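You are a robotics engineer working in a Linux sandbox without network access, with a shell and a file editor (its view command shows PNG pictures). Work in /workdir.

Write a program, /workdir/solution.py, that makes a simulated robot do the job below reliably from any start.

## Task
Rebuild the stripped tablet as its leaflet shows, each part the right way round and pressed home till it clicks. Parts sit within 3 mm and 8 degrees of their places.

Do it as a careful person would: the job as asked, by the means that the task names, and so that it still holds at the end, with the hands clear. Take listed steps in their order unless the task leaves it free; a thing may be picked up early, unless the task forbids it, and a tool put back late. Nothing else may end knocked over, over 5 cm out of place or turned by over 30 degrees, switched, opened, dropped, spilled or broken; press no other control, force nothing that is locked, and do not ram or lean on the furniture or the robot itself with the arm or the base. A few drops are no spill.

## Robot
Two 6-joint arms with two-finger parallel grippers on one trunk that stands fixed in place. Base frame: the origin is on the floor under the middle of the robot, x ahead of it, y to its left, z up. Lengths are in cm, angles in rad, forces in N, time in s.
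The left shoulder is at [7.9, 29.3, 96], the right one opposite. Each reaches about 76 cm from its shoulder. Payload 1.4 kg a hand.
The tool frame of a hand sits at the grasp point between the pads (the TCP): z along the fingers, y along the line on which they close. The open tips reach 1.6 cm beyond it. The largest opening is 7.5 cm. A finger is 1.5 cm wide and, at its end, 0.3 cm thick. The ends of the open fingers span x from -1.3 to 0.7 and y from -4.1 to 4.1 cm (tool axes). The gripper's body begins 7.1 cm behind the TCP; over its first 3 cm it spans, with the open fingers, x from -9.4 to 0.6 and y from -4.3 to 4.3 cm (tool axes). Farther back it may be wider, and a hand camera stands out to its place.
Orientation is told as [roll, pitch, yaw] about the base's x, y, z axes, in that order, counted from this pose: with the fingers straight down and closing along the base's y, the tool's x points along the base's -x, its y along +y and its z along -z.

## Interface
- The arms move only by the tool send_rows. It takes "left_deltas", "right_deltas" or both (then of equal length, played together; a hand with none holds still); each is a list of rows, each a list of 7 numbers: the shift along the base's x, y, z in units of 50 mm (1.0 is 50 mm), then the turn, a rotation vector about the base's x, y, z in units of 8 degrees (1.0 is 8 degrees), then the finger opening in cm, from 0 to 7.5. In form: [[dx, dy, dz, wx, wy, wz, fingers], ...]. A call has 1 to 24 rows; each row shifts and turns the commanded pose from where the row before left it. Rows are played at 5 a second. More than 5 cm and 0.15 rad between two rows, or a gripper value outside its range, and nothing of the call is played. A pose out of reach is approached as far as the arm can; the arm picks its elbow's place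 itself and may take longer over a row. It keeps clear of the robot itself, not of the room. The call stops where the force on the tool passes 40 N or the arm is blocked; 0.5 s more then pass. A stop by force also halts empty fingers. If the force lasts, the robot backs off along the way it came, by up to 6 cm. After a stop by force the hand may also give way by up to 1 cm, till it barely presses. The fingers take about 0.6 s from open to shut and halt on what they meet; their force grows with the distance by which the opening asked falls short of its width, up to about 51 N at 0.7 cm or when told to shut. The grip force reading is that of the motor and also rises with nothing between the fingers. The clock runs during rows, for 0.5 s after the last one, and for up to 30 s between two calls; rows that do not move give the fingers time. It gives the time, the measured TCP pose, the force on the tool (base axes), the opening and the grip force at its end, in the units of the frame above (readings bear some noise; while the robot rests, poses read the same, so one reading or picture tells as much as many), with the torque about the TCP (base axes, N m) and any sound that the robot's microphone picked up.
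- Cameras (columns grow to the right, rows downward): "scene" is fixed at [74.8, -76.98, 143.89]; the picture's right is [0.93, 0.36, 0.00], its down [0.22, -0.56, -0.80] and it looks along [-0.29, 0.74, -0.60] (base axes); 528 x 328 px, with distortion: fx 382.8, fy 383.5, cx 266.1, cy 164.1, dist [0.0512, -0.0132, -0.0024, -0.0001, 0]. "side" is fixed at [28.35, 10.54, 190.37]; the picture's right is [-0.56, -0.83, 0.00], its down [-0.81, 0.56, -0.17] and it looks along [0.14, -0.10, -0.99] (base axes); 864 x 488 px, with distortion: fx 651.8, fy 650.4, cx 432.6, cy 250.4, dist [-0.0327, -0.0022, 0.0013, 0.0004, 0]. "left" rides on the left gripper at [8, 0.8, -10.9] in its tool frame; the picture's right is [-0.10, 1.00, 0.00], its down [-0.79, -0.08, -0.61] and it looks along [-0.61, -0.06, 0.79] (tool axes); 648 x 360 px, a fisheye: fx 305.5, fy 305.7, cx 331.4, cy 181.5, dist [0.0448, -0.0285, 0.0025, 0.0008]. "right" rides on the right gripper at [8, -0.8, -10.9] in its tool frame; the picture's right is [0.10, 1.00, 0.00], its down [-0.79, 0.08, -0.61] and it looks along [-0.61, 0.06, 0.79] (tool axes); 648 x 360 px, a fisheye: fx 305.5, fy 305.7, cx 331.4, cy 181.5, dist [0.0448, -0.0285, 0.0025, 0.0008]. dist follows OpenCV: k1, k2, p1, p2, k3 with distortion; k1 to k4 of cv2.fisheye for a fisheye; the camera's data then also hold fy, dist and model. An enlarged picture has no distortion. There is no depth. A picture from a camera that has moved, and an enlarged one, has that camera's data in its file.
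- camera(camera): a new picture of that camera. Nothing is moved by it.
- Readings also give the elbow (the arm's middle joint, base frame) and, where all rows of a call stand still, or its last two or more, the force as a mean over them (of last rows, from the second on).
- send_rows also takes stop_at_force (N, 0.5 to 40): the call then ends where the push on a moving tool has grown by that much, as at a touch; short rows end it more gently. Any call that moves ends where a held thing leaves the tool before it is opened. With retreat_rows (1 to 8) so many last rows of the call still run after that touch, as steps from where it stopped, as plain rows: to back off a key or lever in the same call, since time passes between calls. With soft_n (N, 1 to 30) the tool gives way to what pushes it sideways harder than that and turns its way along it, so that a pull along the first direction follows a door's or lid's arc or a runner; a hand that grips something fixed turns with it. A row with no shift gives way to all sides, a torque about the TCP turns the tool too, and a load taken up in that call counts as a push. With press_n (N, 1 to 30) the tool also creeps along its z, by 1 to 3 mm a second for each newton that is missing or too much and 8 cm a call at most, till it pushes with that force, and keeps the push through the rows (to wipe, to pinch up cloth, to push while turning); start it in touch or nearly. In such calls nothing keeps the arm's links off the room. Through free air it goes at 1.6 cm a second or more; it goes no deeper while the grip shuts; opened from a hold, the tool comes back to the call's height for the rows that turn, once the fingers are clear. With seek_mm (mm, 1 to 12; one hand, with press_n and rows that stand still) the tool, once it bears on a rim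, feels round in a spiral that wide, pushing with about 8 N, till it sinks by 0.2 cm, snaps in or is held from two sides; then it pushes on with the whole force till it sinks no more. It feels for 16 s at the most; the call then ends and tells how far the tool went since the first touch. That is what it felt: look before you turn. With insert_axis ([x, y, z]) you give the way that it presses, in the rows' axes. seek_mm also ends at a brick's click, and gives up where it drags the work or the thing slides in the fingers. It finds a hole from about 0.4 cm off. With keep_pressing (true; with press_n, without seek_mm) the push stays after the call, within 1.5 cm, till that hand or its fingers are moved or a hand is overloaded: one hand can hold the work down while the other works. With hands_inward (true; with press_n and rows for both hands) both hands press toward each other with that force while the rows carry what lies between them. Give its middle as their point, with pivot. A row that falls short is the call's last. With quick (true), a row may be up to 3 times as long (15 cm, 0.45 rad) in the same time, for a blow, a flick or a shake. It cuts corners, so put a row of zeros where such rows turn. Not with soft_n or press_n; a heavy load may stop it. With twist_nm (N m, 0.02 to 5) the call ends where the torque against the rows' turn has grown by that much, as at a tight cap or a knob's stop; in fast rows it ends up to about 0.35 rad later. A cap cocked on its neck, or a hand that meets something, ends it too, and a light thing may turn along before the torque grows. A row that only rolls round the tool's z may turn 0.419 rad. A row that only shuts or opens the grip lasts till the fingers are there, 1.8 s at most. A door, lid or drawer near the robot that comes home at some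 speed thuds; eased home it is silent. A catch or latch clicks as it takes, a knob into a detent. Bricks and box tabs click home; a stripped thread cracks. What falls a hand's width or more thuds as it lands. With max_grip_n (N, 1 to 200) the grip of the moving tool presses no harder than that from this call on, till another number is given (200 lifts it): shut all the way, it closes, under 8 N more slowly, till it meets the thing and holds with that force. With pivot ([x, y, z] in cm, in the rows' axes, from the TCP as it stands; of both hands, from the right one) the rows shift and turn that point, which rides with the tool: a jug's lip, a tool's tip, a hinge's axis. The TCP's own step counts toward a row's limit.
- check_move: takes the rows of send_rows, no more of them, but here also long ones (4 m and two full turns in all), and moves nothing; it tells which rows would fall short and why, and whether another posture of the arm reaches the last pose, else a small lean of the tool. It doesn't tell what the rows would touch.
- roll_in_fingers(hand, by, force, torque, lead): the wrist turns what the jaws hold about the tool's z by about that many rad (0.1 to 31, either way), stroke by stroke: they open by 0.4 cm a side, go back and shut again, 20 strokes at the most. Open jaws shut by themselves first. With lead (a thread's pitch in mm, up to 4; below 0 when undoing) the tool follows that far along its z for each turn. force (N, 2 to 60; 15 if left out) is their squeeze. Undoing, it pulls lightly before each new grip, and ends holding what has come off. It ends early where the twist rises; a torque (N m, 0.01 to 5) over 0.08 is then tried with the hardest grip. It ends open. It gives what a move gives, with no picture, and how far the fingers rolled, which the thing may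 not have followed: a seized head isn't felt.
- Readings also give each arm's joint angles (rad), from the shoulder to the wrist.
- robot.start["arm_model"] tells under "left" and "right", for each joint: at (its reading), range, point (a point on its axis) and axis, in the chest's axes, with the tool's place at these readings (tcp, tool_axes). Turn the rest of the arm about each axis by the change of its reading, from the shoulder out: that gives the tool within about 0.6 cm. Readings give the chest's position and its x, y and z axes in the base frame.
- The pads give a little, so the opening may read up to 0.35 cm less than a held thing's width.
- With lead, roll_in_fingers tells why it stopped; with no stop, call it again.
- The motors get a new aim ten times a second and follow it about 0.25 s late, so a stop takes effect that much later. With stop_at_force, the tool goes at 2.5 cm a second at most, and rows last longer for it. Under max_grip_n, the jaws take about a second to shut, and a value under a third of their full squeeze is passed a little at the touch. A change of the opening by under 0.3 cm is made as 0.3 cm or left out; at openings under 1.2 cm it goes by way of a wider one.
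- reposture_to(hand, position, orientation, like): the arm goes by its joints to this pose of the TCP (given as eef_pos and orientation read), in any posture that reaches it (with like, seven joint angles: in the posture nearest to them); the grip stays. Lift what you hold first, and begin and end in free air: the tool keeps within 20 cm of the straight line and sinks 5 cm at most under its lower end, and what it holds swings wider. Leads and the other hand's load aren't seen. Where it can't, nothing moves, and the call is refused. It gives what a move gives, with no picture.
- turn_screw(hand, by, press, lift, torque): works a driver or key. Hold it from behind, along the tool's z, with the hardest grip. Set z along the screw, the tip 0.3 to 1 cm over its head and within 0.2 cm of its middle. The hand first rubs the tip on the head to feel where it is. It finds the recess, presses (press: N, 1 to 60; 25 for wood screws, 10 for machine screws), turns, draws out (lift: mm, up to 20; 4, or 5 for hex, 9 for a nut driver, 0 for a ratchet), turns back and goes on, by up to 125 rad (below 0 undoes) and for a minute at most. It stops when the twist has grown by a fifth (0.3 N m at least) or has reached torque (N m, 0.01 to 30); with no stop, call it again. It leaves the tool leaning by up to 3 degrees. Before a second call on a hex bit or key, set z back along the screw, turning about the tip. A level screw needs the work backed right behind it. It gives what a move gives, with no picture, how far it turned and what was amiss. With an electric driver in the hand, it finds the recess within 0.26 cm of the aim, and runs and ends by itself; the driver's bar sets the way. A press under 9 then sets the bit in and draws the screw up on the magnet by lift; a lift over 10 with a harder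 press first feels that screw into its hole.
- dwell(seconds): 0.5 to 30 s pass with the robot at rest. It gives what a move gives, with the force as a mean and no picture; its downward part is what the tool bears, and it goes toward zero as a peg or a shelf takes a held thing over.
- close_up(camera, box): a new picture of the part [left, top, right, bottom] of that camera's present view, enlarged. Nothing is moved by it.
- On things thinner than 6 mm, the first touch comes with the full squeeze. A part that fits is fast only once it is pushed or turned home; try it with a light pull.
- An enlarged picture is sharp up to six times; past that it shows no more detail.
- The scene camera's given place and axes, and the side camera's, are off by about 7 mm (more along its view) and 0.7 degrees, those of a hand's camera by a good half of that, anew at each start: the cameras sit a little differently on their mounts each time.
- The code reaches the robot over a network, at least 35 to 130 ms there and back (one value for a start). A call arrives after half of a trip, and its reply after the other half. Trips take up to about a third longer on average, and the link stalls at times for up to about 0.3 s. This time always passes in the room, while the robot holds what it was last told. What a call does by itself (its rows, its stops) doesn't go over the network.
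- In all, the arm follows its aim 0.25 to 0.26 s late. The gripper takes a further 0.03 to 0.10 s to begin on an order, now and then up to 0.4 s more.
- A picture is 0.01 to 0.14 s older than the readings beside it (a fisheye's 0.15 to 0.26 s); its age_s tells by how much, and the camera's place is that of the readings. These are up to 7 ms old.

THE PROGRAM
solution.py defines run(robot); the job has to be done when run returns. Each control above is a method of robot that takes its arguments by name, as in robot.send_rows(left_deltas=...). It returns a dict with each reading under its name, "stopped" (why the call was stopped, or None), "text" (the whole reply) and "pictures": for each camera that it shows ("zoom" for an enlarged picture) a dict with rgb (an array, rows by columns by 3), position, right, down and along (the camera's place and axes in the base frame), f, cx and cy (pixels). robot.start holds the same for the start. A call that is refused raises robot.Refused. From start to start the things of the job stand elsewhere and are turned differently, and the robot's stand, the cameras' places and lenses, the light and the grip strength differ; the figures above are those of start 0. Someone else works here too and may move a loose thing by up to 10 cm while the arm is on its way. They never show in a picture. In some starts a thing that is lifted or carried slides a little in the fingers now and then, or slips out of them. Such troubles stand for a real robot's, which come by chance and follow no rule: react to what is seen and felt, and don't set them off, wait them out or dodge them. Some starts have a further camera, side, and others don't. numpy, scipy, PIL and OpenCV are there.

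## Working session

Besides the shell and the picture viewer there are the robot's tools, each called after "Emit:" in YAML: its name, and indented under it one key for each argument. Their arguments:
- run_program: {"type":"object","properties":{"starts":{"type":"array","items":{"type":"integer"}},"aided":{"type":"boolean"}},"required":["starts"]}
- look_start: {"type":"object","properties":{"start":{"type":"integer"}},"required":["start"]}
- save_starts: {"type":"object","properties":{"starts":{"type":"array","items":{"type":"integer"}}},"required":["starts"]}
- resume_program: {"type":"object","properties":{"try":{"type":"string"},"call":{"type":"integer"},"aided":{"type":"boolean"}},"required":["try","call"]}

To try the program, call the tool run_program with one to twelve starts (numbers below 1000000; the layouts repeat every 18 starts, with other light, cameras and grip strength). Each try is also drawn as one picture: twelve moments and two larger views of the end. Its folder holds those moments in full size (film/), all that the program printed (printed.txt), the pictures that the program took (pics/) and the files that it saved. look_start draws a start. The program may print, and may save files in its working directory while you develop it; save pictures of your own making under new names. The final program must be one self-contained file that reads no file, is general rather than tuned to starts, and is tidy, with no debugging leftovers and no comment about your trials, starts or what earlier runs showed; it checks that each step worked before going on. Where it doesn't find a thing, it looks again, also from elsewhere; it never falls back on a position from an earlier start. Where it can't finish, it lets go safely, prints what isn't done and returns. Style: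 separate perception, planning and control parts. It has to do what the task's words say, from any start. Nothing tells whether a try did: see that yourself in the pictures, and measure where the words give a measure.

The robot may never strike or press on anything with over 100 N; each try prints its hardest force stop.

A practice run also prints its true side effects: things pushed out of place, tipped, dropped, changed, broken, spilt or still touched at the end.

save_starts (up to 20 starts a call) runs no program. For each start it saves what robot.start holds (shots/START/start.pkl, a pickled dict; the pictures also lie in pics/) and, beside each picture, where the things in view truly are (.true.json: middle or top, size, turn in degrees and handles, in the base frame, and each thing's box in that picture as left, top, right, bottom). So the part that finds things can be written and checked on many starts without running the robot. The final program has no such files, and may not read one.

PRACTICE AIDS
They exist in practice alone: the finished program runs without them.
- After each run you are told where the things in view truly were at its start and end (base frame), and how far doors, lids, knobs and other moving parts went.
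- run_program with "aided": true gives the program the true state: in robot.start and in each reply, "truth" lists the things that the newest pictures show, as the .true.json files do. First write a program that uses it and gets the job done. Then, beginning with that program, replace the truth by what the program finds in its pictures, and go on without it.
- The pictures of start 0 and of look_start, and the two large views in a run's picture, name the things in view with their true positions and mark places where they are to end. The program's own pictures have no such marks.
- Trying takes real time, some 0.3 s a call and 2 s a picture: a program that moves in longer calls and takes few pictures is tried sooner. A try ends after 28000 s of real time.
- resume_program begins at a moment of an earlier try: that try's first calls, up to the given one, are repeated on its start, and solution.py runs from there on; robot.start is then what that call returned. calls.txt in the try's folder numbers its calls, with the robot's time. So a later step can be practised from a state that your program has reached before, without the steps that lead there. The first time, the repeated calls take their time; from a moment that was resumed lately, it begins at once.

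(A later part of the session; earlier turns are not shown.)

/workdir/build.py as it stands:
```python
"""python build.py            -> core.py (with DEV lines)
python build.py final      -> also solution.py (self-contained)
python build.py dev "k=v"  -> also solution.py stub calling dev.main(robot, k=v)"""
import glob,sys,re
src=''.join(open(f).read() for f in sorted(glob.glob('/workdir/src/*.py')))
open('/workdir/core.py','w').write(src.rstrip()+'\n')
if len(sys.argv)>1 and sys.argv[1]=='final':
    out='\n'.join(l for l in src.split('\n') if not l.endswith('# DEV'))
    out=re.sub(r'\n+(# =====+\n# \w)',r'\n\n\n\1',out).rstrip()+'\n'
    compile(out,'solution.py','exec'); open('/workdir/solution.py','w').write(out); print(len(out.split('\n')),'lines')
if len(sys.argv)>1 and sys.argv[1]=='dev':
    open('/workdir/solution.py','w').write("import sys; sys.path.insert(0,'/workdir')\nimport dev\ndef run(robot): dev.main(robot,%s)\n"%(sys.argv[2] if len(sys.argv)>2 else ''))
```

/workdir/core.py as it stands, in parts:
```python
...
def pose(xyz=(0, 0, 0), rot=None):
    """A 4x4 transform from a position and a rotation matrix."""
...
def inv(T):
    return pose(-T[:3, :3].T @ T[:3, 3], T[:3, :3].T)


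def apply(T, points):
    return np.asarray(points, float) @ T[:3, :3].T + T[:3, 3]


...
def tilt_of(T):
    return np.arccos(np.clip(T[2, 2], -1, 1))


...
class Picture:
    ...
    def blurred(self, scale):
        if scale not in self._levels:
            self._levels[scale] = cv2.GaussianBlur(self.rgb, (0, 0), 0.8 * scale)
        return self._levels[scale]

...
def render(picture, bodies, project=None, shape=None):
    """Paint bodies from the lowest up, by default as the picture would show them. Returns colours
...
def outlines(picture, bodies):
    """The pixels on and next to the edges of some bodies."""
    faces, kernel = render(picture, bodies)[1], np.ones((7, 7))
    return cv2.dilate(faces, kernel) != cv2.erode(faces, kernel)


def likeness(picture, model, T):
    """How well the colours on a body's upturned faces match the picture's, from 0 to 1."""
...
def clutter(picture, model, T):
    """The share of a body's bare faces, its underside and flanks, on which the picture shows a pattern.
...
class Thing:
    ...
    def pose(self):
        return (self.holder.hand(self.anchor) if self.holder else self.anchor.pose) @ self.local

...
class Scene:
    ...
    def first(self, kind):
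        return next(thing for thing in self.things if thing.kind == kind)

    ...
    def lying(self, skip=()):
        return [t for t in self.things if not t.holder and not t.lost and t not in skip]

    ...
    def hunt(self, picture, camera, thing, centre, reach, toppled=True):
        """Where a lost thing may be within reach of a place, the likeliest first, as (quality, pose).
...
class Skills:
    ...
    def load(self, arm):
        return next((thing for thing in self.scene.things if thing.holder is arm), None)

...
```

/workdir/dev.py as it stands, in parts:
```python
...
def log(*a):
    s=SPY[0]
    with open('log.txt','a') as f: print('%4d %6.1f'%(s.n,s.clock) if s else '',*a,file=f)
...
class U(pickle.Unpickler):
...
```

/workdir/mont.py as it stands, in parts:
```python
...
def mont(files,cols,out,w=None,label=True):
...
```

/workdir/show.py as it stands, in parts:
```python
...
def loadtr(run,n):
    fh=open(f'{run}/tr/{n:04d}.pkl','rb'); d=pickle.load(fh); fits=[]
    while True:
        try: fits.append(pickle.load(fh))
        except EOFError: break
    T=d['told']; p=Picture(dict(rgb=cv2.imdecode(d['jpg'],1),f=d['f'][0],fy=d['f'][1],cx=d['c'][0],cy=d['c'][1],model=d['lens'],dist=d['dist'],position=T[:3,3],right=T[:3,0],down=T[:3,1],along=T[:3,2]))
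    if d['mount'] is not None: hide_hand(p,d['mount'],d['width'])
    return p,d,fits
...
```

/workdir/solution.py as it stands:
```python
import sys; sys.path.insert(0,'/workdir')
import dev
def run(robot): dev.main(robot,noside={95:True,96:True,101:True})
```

View /workdir/v/a.png

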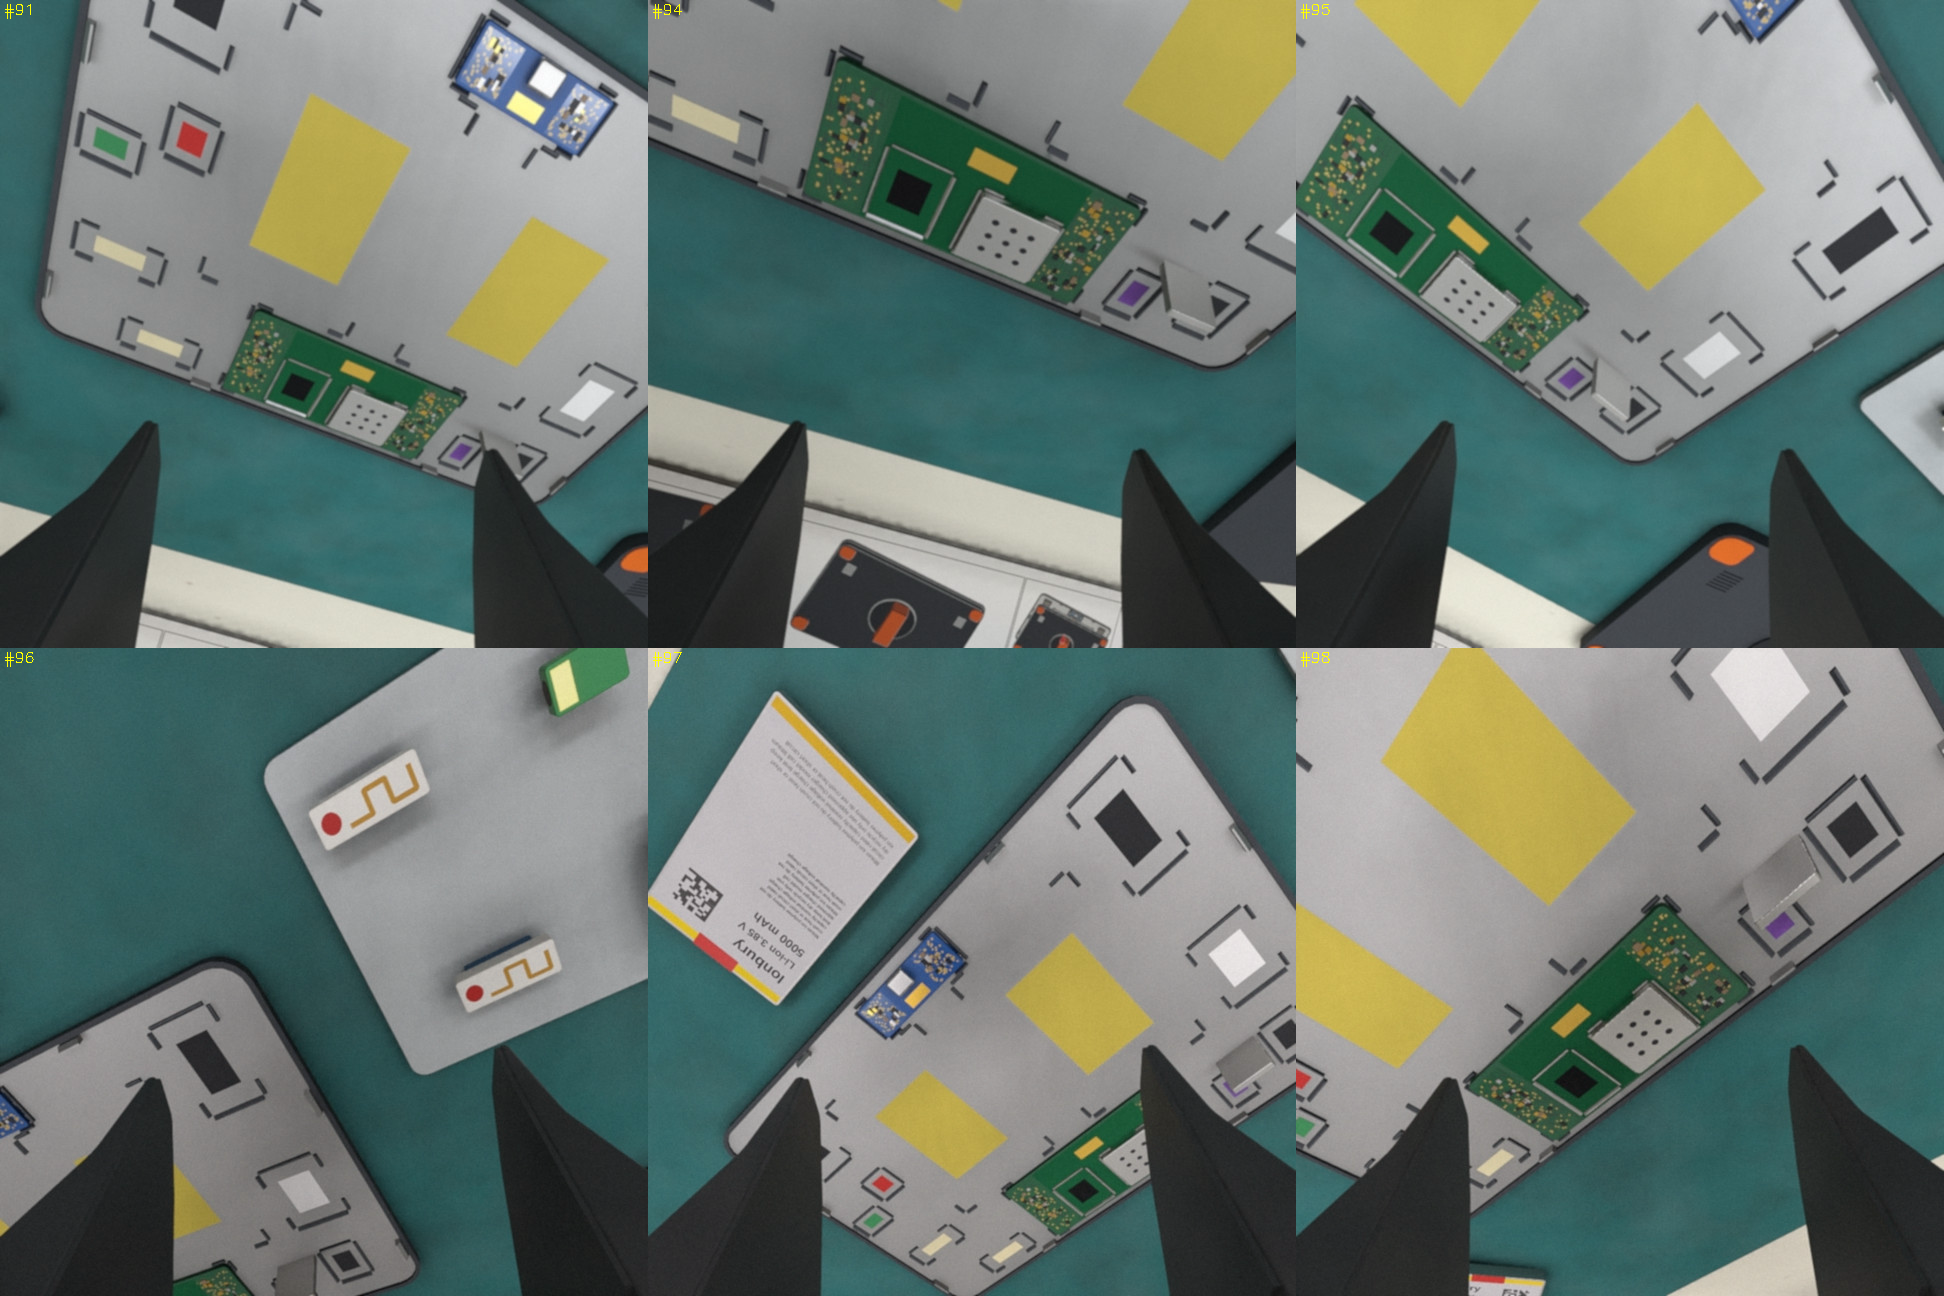

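```bash
cd /workdir; cat > t58.py <<'EOF'
import dev,core,time,sys
from dev import *
from show import loadtr
from vt import mont
class S: pass
SPY[0]=S(); cv2.setNumThreads(1)
run='runs/036_start95'
J,n,N0=U(open(f'{run}/ck/236.pkl','rb')).load()
th=J.scene.first('small can'); th.lost=True
P=np.array([48.3,5.1,75.7])
ims=[]
def tr(tag,arm,picture,group,context,result): 
    if tag.startswith('hunt'):
        T=cam@group[0][1]; m=apply(T,th.model.middle)
        if np.hypot(*(m-P)[:2])<2: print('     ',tag,'score %.2f n %d'%(result.score,result.count),m,'tilt %.0f'%np.degrees(tilt_of(T)),'like %.2f'%likeness(picture,th.model,group[0][1]),'clut %.2f'%clutter(picture,th.model,group[0][1]))
core.TRACE=tr
for k in map(int,sys.argv[2:]):
    p,d,fits=loadtr(run,k); sg=[f for f in fits if f[0]=='sight' and f[3]>.55]
    cam=J.scene.bases[sg[-1][1][0][0]].pose@inv(sg[-1][1][0][1])
    for reach in map(float,sys.argv[1].split(',')):
        t0=time.time(); f=J.scene.hunt(p,cam,th,P,reach)
        print(k,reach,'%.0fs'%(time.time()-t0),[('%.2f'%q,apply(T,th.model.middle).round(1),'%.0f'%np.degrees(tilt_of(T))) for q,T in f[:3]])
EOF
python build.py; python t58.py 2,10 94 95 97 98 2>&1 | cut -c1-200
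```

```text
      hunt small can q=0.21 score 0.29 n 78 [48.961  3.421 74.828] tilt 5 like 0.45 clut 0.00
      hunt small can q=0.26 score 0.36 n 96 [48.518  3.491 75.349] tilt 46 like 0.66 clut 0.00
94 2.0 2s []
94 10.0 6s []
      hunt small can q=0.20 score 0.29 n 73 [49.11   3.558 74.87 ] tilt 4 like 0.56 clut 0.00
      hunt small can q=0.27 score 0.48 n 127 [49.763  4.089 74.969] tilt 7 like 0.54 clut 0.00
      hunt small can q=0.24 score 0.36 n 96 [49.06   3.683 74.798] tilt 6 like 0.58 clut 0.00
      hunt small can q=0.34 score 0.61 n 77 [48.323  5.183 75.638] tilt 89 like 0.79 clut 0.01
      hunt small can q=0.22 score 0.29 n 79 [48.28   5.185 75.623] tilt 91 like 0.39 clut 0.00
      hunt small can q=0.20 score 0.27 n 73 [48.488  5.389 75.588] tilt 89 like 0.38 clut 0.00
      hunt small can q=0.22 score 0.37 n 102 [49.003  3.858 75.481] tilt 50 like 0.57 clut 0.00
95 2.0 2s []
95 10.0 6s [('0.50', array([39.3, 12.4, 75.3]), '131')]
      hunt small can q=0.29 score 0.37 n 47 [48.902  5.092 74.829] tilt 1 like 0.43 clut 0.00
      hunt small can q=0.25 score 0.34 n 43 [48.874  4.945 74.864] tilt 2 like 0.44 clut 0.00
      hunt small can q=0.25 score 0.35 n 42 [50.214  4.856 74.784] tilt 6 like 0.44 clut 0.00
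      hunt small can q=0.75 score 0.89 n 48 [48.217  5.028 75.681] tilt 89 like 0.95 clut 0.00
      hunt small can q=0.35 score 0.68 n 38 [48.239  5.149 75.477] tilt 91 like 0.81 clut 0.08
      hunt small can q=0.24 score 0.67 n 37 [48.875  5.087 74.792] tilt 176 like 0.98 clut 0.21
      hunt small can q=0.24 score 0.67 n 37 [48.875  5.087 74.792] tilt 176 like 0.98 clut 0.21
      hunt small can q=0.32 score 0.38 n 48 [48.176  5.028 75.682] tilt 91 like 0.53 clut 0.00
      hunt small can q=0.21 score 0.29 n 38 [48.158  5.145 75.535] tilt 90 like 0.41 clut 0.00
      hunt small can q=0.35 score 0.44 n 43 [49.369  4.936 75.567] tilt 43 like 0.59 clut 0.00
      hunt small can q=0.27 score 0.44 n 34 [49.494  4.884 75.399] tilt 48 like 0.54 clut 0.00
97 2.0 2s [('0.75', array([48.2,  5. , 75.7]), '89')]
97 10.0 5s [('0.47', array([49.3, -0.9, 75.2]), '2'), ('0.47', array([49.3, -0.9, 75.2]), '3')]
      hunt small can q=0.21 score 0.28 n 71 [49.023  6.867 74.798] tilt 5 like 0.53 clut 0.00
      hunt small can q=0.35 score 0.40 n 99 [48.926  6.62  74.826] tilt 8 like 0.96 clut 0.00
      hunt small can q=0.20 score 0.24 n 64 [48.624  6.921 75.416] tilt 48 like 0.97 clut 0.04
      hunt small can q=0.35 score 0.66 n 73 [48.234  5.218 75.691] tilt 90 like 0.87 clut 0.08
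      hunt small can q=0.35 score 0.70 n 78 [48.272  5.168 75.638] tilt 97 like 0.87 clut 0.14
      hunt small can q=0.23 score 0.29 n 74 [48.19   5.219 75.699] tilt 90 like 0.48 clut 0.01
98 2.0 2s []
      hunt small can q=0.21 score 0.28 n 71 [49.023  6.867 74.798] tilt 5 like 0.53 clut 0.00
98 10.0 6s []
```

```bash
cd /workdir; cat > t59.py <<'EOF'
import dev,core,time,sys
from dev import *
from show import loadtr
from vt import mont
class S: pass
SPY[0]=S(); cv2.setNumThreads(1)
run='runs/036_start95'
J,n,N0=U(open(f'{run}/ck/236.pkl','rb')).load()
th=J.scene.first('small can'); th.lost=True
ims=[]
for k in map(int,sys.argv[1:]):
    p,d,fits=loadtr(run,k); sg=[f for f in fits if f[0]=='sight' and f[3]>.55]
    if not sg: continue
    cam=J.scene.bases[sg[-1][1][0][0]].pose@inv(sg[-1][1][0][1])
    bodies=[(t.model,inv(cam)@t.pose) for t in J.scene.lying()]
    colours,faces=render(p,bodies)
    known=outlines(p,bodies)
    parts=render(p,[b for b in bodies if b[0].level>=0])[1]>=0
    fine=np.log(p.blurred(1.5)+25)
    change=np.linalg.norm(cv2.morphologyEx(fine,cv2.MORPH_GRADIENT,np.ones((3,3))),axis=2)
    free=~known&~parts&~p.hidden
    med=np.median(change[free]); print(k,med)
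    odd=(change>3*med+0.02)&free
    im=p.rgb.copy(); im[~free]*=.5; im[odd]=(255,0,0)
    # colour mismatch
    a=np.log(p.blurred(1.5)+25)-np.log(cv2.GaussianBlur(colours,(0,0),1.2)+25)
    ims.append(im.astype(np.uint8))
mont(ims,3,'v/a.png',None)
EOF
python t59.py 91 94 95 96 97 98; grep -n "level" src/10_catalogue.py
```

```text
91 0.011368575
94 0.014685558
95 0.011030784
96 0.018945683
97 0.017107487
98 0.014269603
60:    def __init__(self, blocks, level=0.0):
62:        self.level = level      # it is painted over whatever lies lower than this above its underside
93:                      for b in self.blocks[::-1] if b.z1 > b.z0], self.level)
```

View /workdir/v/a.png

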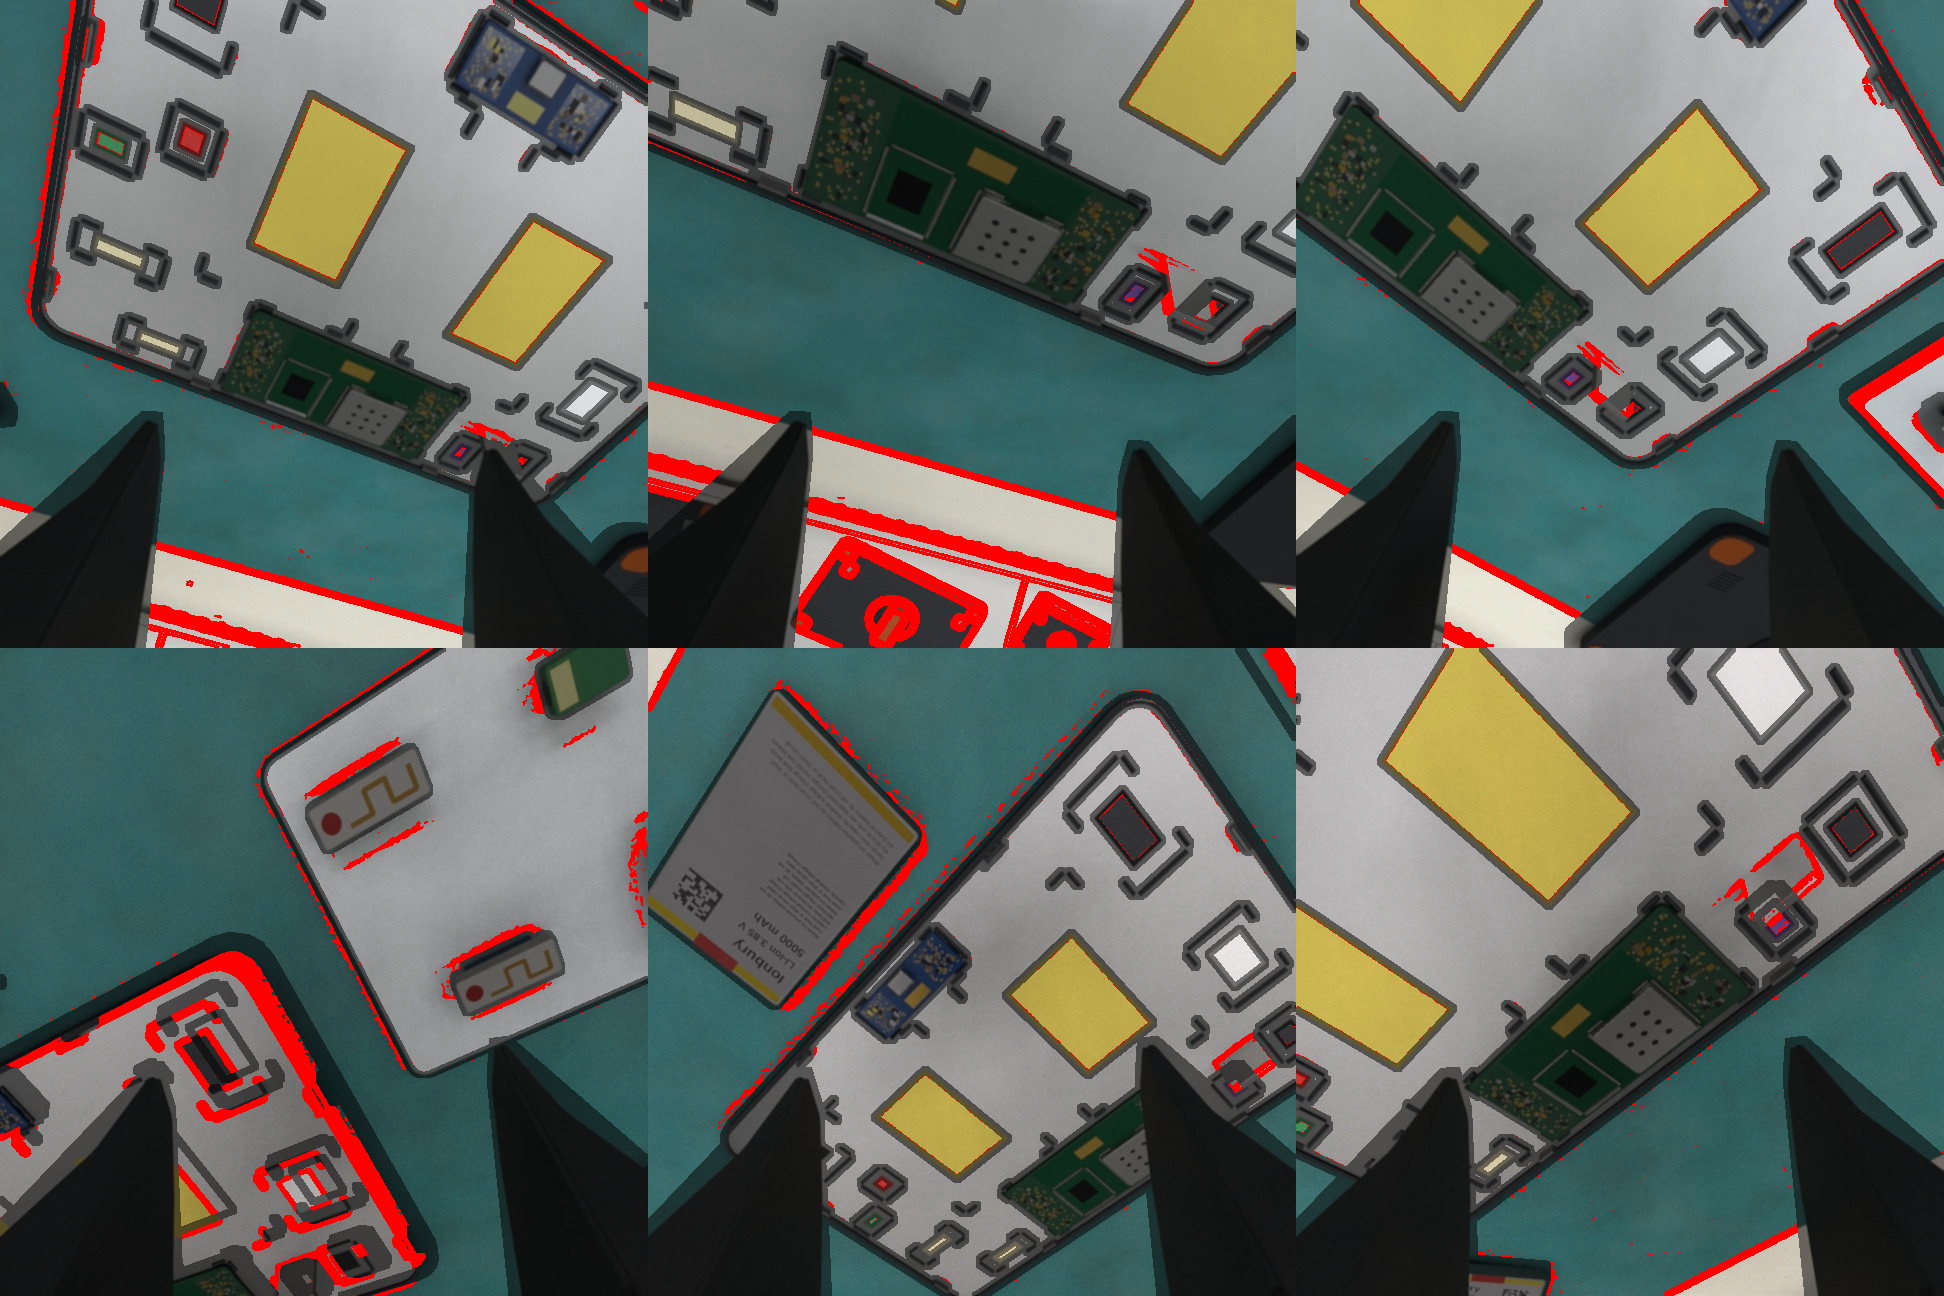

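```bash
cd /workdir; cat src/35_planner.py
```

```text
def leaning(yaw, pitch, spin=0.0):
    """The hand's axes with the fingers leaning by `pitch` towards the direction `yaw`."""
    return turn((0, 0, yaw)) @ turn((0, -pitch, 0)) @ DOWN @ turn((0, 0, spin))


def self_clearance(tool):
    """How far the hand's camera and the wrist stay from the robot's shoulders and platform."""
    x, y, z = apply(tool, CAMERA)
    return min(np.hypot(x - 6, abs(y) - 30) - 13, max(x - 20.5, z - 92), apply(tool, WRIST)[0] - 23)


Grip = namedtuple("Grip", "cost hand width")    # the hand's pose in the part's frame
Hold = namedtuple("Hold", "cost arm grip pose opening")     # a grip on a part at a pose
Poke = namedtuple("Poke", "cost arm hand tip")  # closed fingers; `tip` is their lowest point in the hand

CAMERA, WRIST = (8.0, 0, -10.9), (-4.4, 0, -16.6)       # in the tool's frame
FINGER_THICKNESS = 0.35
BULK = np.array([(x, side * y, z) for side in (-1, 1) for x, y, z in (
    (0.3, 4.3, -8.7), (-9.9, 4.3, -8.7), (-9.9, 1.4, -8.7), (2, 6.5, -12), (-6, 6.5, -12),
    (11.3, 2.5, -10.2), (11.3, 0.5, -10.2))])
BLADE = np.array([(x, 0, -depth) for depth in (0, 0.4, 1.0, 2.5)
                  for x in np.linspace(0, -FINGER_END - 1.02 * depth, 4)])


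def fingertips(hand, opening):
    """Points along the ends of both fingers."""
    return apply(hand, np.vstack([BLADE[:4] + (0, side * (opening / 2 + 0.2), 0) for side in (-1, 1)]))


def grips(kind):
    """Every way of taking a part from above, the handiest first."""
    handling = HANDLING[kind]
    size = handling.size or MODELS[kind].size[:2]
    found = []
    for quarter, degrees in itertools.product(range(4), (0, 10, 20, 28, 34, 38, -10, -20, -30)):
        length, width = size[quarter % 2], size[1 - quarter % 2]
        if width > OPEN - 1:
            continue
        pitch, yaw = np.radians(degrees), quarter * np.pi / 2
        back = np.interp(degrees, (-30, -20, 0, 10, 20, 35), (0.9, 0.85, 0.5, 0.4, 0.25, 0.08))
        height = handling.tips + FINGER_END * max(0, -np.sin(pitch))
        for offset in (length / 2 - 1) * np.array((0, -0.5, 0.5, -1, 1) if length > 3.4 else (0,)):
            cost = np.interp(degrees, (-30, -10, 0, 10, 20, 28, 38), (4.0, 1.0, 0.1, 0, 0.4, 1.5, 6.0))
            cost += 0.35 * abs(offset) + 0.5 * (width > length + 1) + 3 * (1 - quarter % 2 == handling.cramped)
            hand = pose(turn((0, 0, yaw)) @ (offset - back, 0, height), leaning(yaw, pitch))
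            found.append(Grip(cost, hand, width))
    return sorted(found, key=lambda grip: grip.cost)


class Planner:
    """Chooses hands, grips and resting places by what they cost in reach and room."""

    HANDOVER = 4.0      # the cost of laying a part down on the way

    def __init__(self, scene, arms):
        self.scene, self.arms = scene, arms
        self.berth = None       # where the shell is to lie while it is worked on
        self.snags = []         # arms and hand poses with which the present step has gone wrong

    def stretch(self, point, arms=None):
        """How far a point is from the nearer shoulder, as seen from above."""
        return min(np.linalg.norm(point[:2] - arm.chain.points[0, :2]) for arm in arms or self.arms)

    def choose_berth(self):
        """Have the shell drawn nearer if its far seats are at the end of the arms' reach."""
        excess = self.stretch(apply(self.scene.mat, (0, 6, 0))) - 52
        self.berth = self.scene.mat @ flat(0, -min(excess, 9.0) if excess > 2 else 0)

    def on_berth(self, model, T):
        """Whether a model at a pose lies in the shell's way to its berth."""
        corners = apply(inv(self.berth) @ T, model.corners)[:, :2]
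        return ((corners.min(0) < (12.8, 8)) & (corners.max(0) > (-12.8, -9))).all()

    def stance(self, arm, hand, anchor, skip=(), care=1.2):
        """What it costs an arm to hold its hand at a pose; None if it can't.
        `care` weighs the sway of an arm that is nearly stretched."""
        if arm.chain.inverse(hand @ inv(HAND))[1] < -3:
            return None
        tool = arm.belief.tool(hand, anchor, 1)
        q, room = arm.chain.inverse(tool)
        if room < 0.55 or arm.chain.inverse(lifted(tool, 5))[1] < 0.3 or self_clearance(tool) < 0:
            return None
        bulk = apply(hand, BULK)
        if (bulk[:, 2] - self.scene.ground(bulk, skip)).min() < 0.35:
            return None
        snags = sum(other is arm and apart(T, hand) < 2.5 and angle_between(T, hand) < 0.3 for other, T in self.snags)
        return (care * max(0, 2.5 - room) + 4 * max(0, 1.5 - room) + 2 * max(0, abs(q[4] - np.pi / 2) - 0.6)
                + 0.15 * abs(q[5]) + 1.5 * snags)

    def finger_room(self, thing, hand, width, floor):
        """How far each finger can stand off a part before it meets something that rises above its floor."""
        offsets = np.arange(0.06, 1.7, 0.12)
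        points = np.array([BLADE + (0, side * (width / 2 + offset), 0) for offset in offsets for side in (-1, 1)])
        points = apply(hand, points.reshape(-1, 3))
        ground = self.scene.ground(points, [thing])
        depth = np.where(ground > floor + 0.03, ground - points[:, 2], 0).reshape(len(offsets), -1).max(1)
        return np.r_[offsets[depth > 0.1], 1.8][0] - 0.06 - FINGER_THICKNESS

    def hold(self, arm, thing, grip, T, anchor, picking):
        """The hold of a grip on a thing at the pose T; None if the arm can't get there."""
        cost = self.stance(arm, T @ grip.hand, anchor, [thing], 1.2 if picking else 2.4)
        if cost is None:
            return None
        floor = T[2, 3] if tilt_of(T) < 0.6 else apply(T, thing.model.skin)[:, 2].min()
        room = self.finger_room(thing, T @ grip.hand, grip.width, floor + 0.1 * (picking and not thing.firm))
        gap = np.clip(room - 0.2, 0.3, 1.0) if picking else np.clip(room - 0.1, 0.25, 0.5)
        cost += 2 * max(0, (0.9 if picking else 0.6) - room) + 25 * max(0, (0.35 if picking else 0.2) - room)
        cost += 15 * picking * max(0, abs(T[2, :3] @ grip.hand[:3, 1]) - 0.25)      # one finger stands far below the other
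        return Hold(cost, arm, grip, T, min(OPEN, grip.width + 2 * gap))

    def holds(self, thing, T, anchor, picking, arms=None):
        options = itertools.product(arms or self.arms, grips(thing.kind))
        return [h for h in (self.hold(arm, thing, grip, T, anchor, picking) for arm, grip in options) if h]

    def landing(self, thing, start, goal, anchor):
        """The best hold with which a grip ends at the goal. A part that is out of
        level reach is put down on its near edge and let fall flat."""
        options = []
        for roll in (0, 0.05, 0.1, 0.15, 0.2, 0.25, 0.3, 0.36):
            drop = start.grip.width * np.sin(roll)
            for side in (-1, 1) if roll else (1,):
                across = unit(start.grip.hand[:3, 1] * (1, 1, 0)) * side
                edge = pose(-across * start.grip.width / 2)
                T = goal @ edge @ pose(rot=turn(np.cross(across, (0, 0, roll)))) @ inv(edge)
                end = self.hold(start.arm, thing, start.grip, T, anchor, False)
                if end:
                    options.append(end._replace(cost=end.cost + 6 * drop + 12 * roll))
            if options and (not roll or len(options) > 2) or thing.kind != "main board":
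                break
        return min(options, key=lambda h: h.cost, default=None)

    def resting_places(self, thing, off_shell, margin=0.7, enough=10):
        """Level, free places to lay a thing down for a while, with their anchors: round the
        shell and, if those are not enough, all over the mat and on the broad pedestals."""
        shell, model, places = self.scene.bases["shell"], thing.model, []
        if thing.kind == "cover":
            for name, yaw in itertools.product(TRAYS, np.radians(np.arange(0, 360, 30))):
                tray = self.scene.bases[name]
                T = tray.pose @ flat(0, 0, 0, yaw)
                places.append((levelled(T, self.scene.under(model, T, [thing]).max() - 0.7), tray.anchor))
            return places
        near = [(x, y) for x in range(-24, 25, 4) for y in (-12.5, 12.5)]
        near += [(x, y) for x in (-21, -17, 17, 21) for y in (-8, -4, 0, 4)]
        near += [] if off_shell else [(x, -1.2) for x in (-4, 0, 4)]
        anywhere = list(itertools.product(range(-39, 40, 3), range(-15, 22, 3)))
        pending = apart(shell.pose, self.berth) > 2.5 and not any(t.fixed for t in self.scene.things)
        for spots, on_mat in ((near, off_shell), (anywhere, True)):
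            for (x, y), yaw in itertools.product(spots, np.radians(np.arange(0, 360, 45))):
                T = (self.berth if pending and off_shell else shell.pose) @ flat(x, y, 0, yaw)
                heights = self.scene.under(model, T, [thing], margin)
                if np.ptp(heights) > 0.05 or heights.min() < MAT_TOP - 0.05:
                    continue
                if not on_mat or heights.max() <= MAT_TOP and not (pending and self.on_berth(model, T)):
                    places.append((levelled(T, heights.max()), self.scene.nearest_anchor(T)))
            if len(places) > enough:
                return places
        tray = self.scene.bases["large tray"]
        for (kind, x, y), yaw in itertools.product(TRAYS["large tray"], np.radians(np.arange(0, 360, 45))):
            T = tray.pose @ flat(x, y, PEDESTAL - 0.05, yaw)
            if kind in ("main board", "battery") and self.scene.under(model, T, [thing], margin).max() < T[2, 3] + 0.02:
                places.append((T, tray.anchor))
        return places

    def route(self, thing, goal, starts, aside=False):
        """The next leg of a thing's way to the goal as (one of the holds to start with, hold at
        its end, the end's anchor, whether that is the goal); None if no hand can take it."""
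        shell = self.scene.bases["shell"].anchor
        starts = sorted((s._replace(cost=s.cost + s.grip.cost) for s in starts), key=lambda h: h.cost)
        best, bound = None, np.inf
        for start in () if aside else starts:
            end = self.landing(thing, start, goal, shell) if start.cost < bound else None
            if end and start.cost + end.cost < bound:
                best, bound = (start, end, shell, True), start.cost + end.cost
        if not starts or bound < starts[0].cost + self.HANDOVER:
            return best
        lasts = [self.landing(thing, Hold(0, arm, grip, None, None), goal, shell)
                 for arm, grip in itertools.product(self.arms, grips(thing.kind))]
        lasts = sorted((h._replace(cost=h.cost + h.grip.cost) for h in lasts if h), key=lambda h: h.cost)
        for enough in (10, np.inf):
            for T, anchor in self.resting_places(thing, aside or thing.kind == "battery", enough=enough):
                if not thing.holder and apart(T, thing.pose) < 3 and abs(wrap(yaw_of(T) - yaw_of(thing.pose))) < 0.4:
                    continue
                onward = self.cheapest(thing, lasts, T, anchor, True, 20)
                rest = onward[0] if onward else 25 + 4 * abs(wrap(yaw_of(T) - yaw_of(goal))) + 0.2 * T[0, 3]
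                rest += self.HANDOVER + 0.03 * apart(T, goal)
                first = self.cheapest(thing, starts, T, anchor, False, bound - rest)
                if first:
                    best, bound = (*first[1:], anchor, False), first[0] + rest
            if bound < starts[0].cost + 4 * self.HANDOVER:
                break
        return best

    def cheapest(self, thing, holds, T, anchor, picking, bound):
        """Of holds sorted by cost, the one whose grip also does best at T, as (cost, it, its hold at T)."""
        best = None
        for hold in holds:
            if hold.cost >= bound:
                break
            other = self.hold(hold.arm, thing, hold.grip, T, anchor, picking)
            if other and hold.cost + other.cost < bound:
                bound = hold.cost + other.cost
                best = bound, hold, other
        return best

    def rescues(self, thing):
        """Every hold on a toppled part that closes along one of its level edges."""
        T, model, holds = thing.pose, thing.model, []
        if thing.kind == "motor":
            T = T @ flat(0, 0, 0, np.arctan2(T[2, 1], T[2, 0]))
        floor = apply(T, model.skin)[:, 2].min()
        for k, side, degrees, arm in itertools.product((0, 1), (-1, 1), (-26, -13, 0, 13, 26, 33, 38), self.arms):
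            across, along = side * T[:3, k], T[:3, 1 - k]
            if abs(across[2]) > 0.55 or model.size[k] > OPEN - 1:
                continue
            down = unit(np.cross(across, np.cross(across, (0, 0, 1))))
            R = np.c_[np.cross(across, down), across, down] @ turn((0, -np.radians(degrees), 0))
            tip = np.average(BLADE[:4], 0, np.exp(-BLADE[:4] @ R[2] / 0.1))
            for offset in (0, -1, 1)[:3 if model.size[1 - k] > 2.5 else 1]:
                spot = apply(T, model.middle) + along * offset * min(3.5, 0.8 * model.size[1 - k] / 2 - 0.4)
                spot[2] = max(spot[2] - 0.35, floor + 0.5 * abs(across[2]) * model.size[k])
                grip = Grip(4 * abs(across[2]) + (degrees / 45) ** 2, inv(thing.pose) @ pose(spot - R @ tip, R), model.size[k])
                holds.append(self.hold(arm, thing, grip, thing.pose, thing.anchor, True))
        return [hold._replace(cost=hold.cost + hold.grip.cost) for hold in holds if hold]

    def releases(self, thing, start, turning):
        """The leans at which a held part, if let go, falls the right way up or at least onto its
        side, or else stays as it lay, as (cost, lean, the hand's height over the ground)."""
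        model, part = thing.model, inv(start.grip.hand)
        across = np.argmax(np.abs(start.grip.hand[:2, 1]))
        tipping = np.arctan2(model.size[2], model.size[1 - across])     # on its side, it stands a lean of this much
        for pitch in np.radians(np.arange(-84, 85, 4)):
            R = pose(rot=leaning(0, pitch))
            lowest = apply(R @ part, model.skin)[:, 2].min()
            height = max(-lowest, 0.1 - apply(R, BLADE)[:, 2].min(), 1.2 - apply(R, BULK)[:, 2].min())
            tilt, fall = tilt_of(R @ part), height + lowest
            if not turning:
                yield 8 * abs(tilt - tilt_of(thing.pose)) + 8 * fall, pitch, height
            elif tilt < np.pi / 2 - tipping - 0.25:
                yield 1.5 * tilt + 2 * fall + 0.1 * height, pitch, height
            elif abs(tilt - np.pi / 2) < tipping - 0.1 and tilt_of(thing.pose) > 2.2:
                yield 7 + 8 * fall, pitch, height

    def righting(self, thing, turning):
        """How to turn a toppled part back, or without turning to lay it where that is easier, as (hold
        on it, the hand's pose to let it go at, anchor); None if there is no way."""
        plans = sorted(((start.cost + cost, start, pitch, height) for start in self.rescues(thing)
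                        for cost, pitch, height in self.releases(thing, start, turning)), key=lambda plan: plan[0])
        places = [(T, anchor) for T, anchor in self.resting_places(thing, True, 2.0)]
        places = list({tuple(T[:2, 3].round()): (T, anchor) for T, anchor in places}.values())
        best, bound = None, np.inf
        for cost, start, pitch, height in plans[:80]:
            for (T, anchor), yaw in itertools.product(places, np.radians(np.arange(0, 360, 30))):
                stretch = np.linalg.norm(T[:2, 3] - start.arm.chain.points[0, :2])
                total = cost + 0.03 * apart(T, thing.pose) + 0.15 * max(0, abs(stretch - 40) - 7)
                hands = [pose(T[:3, 3] + (0, 0, height), leaning(yaw, pitch))]
                hands += [] if turning else [pose(T[:3, 3] + (0, 0, 0.1), leaning(yaw, np.radians(38)))]
                for hand in hands:
                    stance = self.stance(start.arm, hand, anchor, [thing]) if total < bound - 0.3 else None
                    total += np.inf if stance is None else stance
                if total < bound:
                    best, bound = (start, hands[0], anchor), total
        return best

    def poke(self, thing, point, force, prefer=None, shift=(0, 0, 0)):
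        """The best way to put closed fingers on a point of a thing, push down and then
        move by a shift; None if there is none."""
        options = []
        for arm, degrees, swing, spin in itertools.product(
                self.arms, (0, 10, 20, 28, 34, 40, 46, 52, 58, 62), (0, -0.4, 0.4), np.radians(np.arange(-90, 91, 30))):
            outward = point - arm.chain.points[0]
            R = leaning(np.arctan2(outward[1], outward[0]) + swing, np.radians(degrees), spin)
            ends = np.array([(x, y, 0) for x in (0, -FINGER_END) for y in (-0.33, 0.33)])
            tip = np.average(ends, 0, np.exp(-ends @ R[2] / 0.05))
            hand = pose(point - R @ tip, R)
            cost = (degrees / 20) ** 2 + abs(swing) + 0.4 * abs(spin) + 0.04 * np.hypot(*outward[:2])
            options.append(Poke(cost + 1.5 * (arm is not prefer), arm, hand, tip))
        best = None
        for option in sorted(options, key=lambda o: o.cost):
            if best and option.cost >= best.cost:
                break
            cost = self.stance(option.arm, option.hand, thing.anchor)
            if cost is None or any(shift) and self.stance(option.arm, pose(shift) @ option.hand, thing.anchor) is None:
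                continue
            chain = option.arm.chain
            q = chain.inverse(option.arm.belief.tool(option.hand, thing.anchor, 1))[0]
            aim = chain.forward(q - force * chain.lever(q, point)[2] / STIFFNESS)
            blade = apply(option.hand, np.vstack([BLADE + (0, y, 0) for y in (-0.5, 0.5)]))
            cost += option.cost + 10 * max(0, (self.scene.ground(blade, [thing]) - blade[:, 2]).max() + 0.05)
            cost += max(0, -self_clearance(aim)) + 5 * max(0, -chain.inverse(aim)[1])
            if best is None or cost < best.cost:
                best = option._replace(cost=cost)
        return best

    def haul(self, thing, arms=None):
        """The slide over free ground after which a thing is easiest to take, as (cost, shift)."""
        model, options = thing.model, [(np.inf, None)]
        floor = self.scene.under(model, thing.pose, [thing]).max()
        for angle in np.radians(np.arange(0, 360, 20)):
            for distance in np.arange(1.5, 16, 1.5):
                shift = distance * np.array([np.cos(angle), np.sin(angle), 0])
                T = pose(shift) @ thing.pose
                heights = self.scene.under(model, T, [thing], 0.2 * min(distance - 1.5, 2))
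                if heights.max() > floor + 0.05 or heights.min() < min(floor, MAT_TOP) - 0.05 and shift[0] > -1 or T[0, 3] < self.berth[0, 3] - 4:
                    break
                T = levelled(T, np.percentile(heights, 72))
                starts = self.holds(thing, T, thing.anchor, True, arms) if distance > 2 else []
                cost = min((h.cost + h.grip.cost for h in starts), default=0.5 * self.stretch(T[:3, 3], arms) - 10)
                fall = max(0, apply(thing.pose, model.skin)[:, 2].min() - T[2, 3])
                options.append((cost + 0.25 * distance + (2 if model.radius > 4 else 15) * fall, shift))
        return min(options, key=lambda option: option[0])

    def post(self, eye):
        """A hand pose beside the shell from which it sees in under a cover that the other hand holds."""
        shell, side, options = self.scene.bases["shell"], np.sign(eye.chain.points[0, 1]), []
        for swing, degrees, distance in itertools.product((0.55, 0.3, 0, -0.3), (26, 18, 32), (36, 42)):
            R = leaning(yaw_of(shell.pose) + (swing if side > 0 else np.pi - swing), np.radians(degrees))
            hand = pose(apply(shell.pose, (-4 * side, 0, 0)) - R @ (eye.mount[:3, 3] + distance * SIGHT_LINE), R)
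            cost = self.stance(eye, hand, shell.anchor)
            if cost is not None:
                options.append((cost - 2 * abs(swing) + abs(degrees - 26) / 8 + distance / 6, hand))
        if not options:
            raise Setback("nowhere to look from")
        return min(options, key=lambda option: option[0])[1]

    def vantage(self, point, anchor, distance, arms=None, normal=(0, 0, 0)):
        """An arm and a hand pose from which a point shows in the middle of the close view,
        and a face with the given normal shows broadly."""
        best = None
        for arm, degrees, yaw, extra in itertools.product(
                arms or self.arms, (0, -12, 12, 24, 33), np.radians(np.arange(-120, 121, 20)), (0, 6, 12, 18, 26, 36)):
            R = leaning(yaw, np.radians(degrees))
            cost = (degrees / 14) ** 2 + extra / 5 - 14 * abs(R @ SIGHT_LINE @ normal)
            cost += 0.02 * np.linalg.norm(point[:2] - arm.chain.points[0, :2]) + 0.5 * arm.parked
            if best and cost >= best[0]:
                continue
            hand = pose(point - R @ (arm.mount[:3, 3] + (distance + extra) * SIGHT_LINE), R)
            stance = self.stance(arm, hand, anchor)
            if stance is not None and (best is None or cost + stance < best[0]):
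                best = cost + stance, arm, hand
        return best and best[1:]
```

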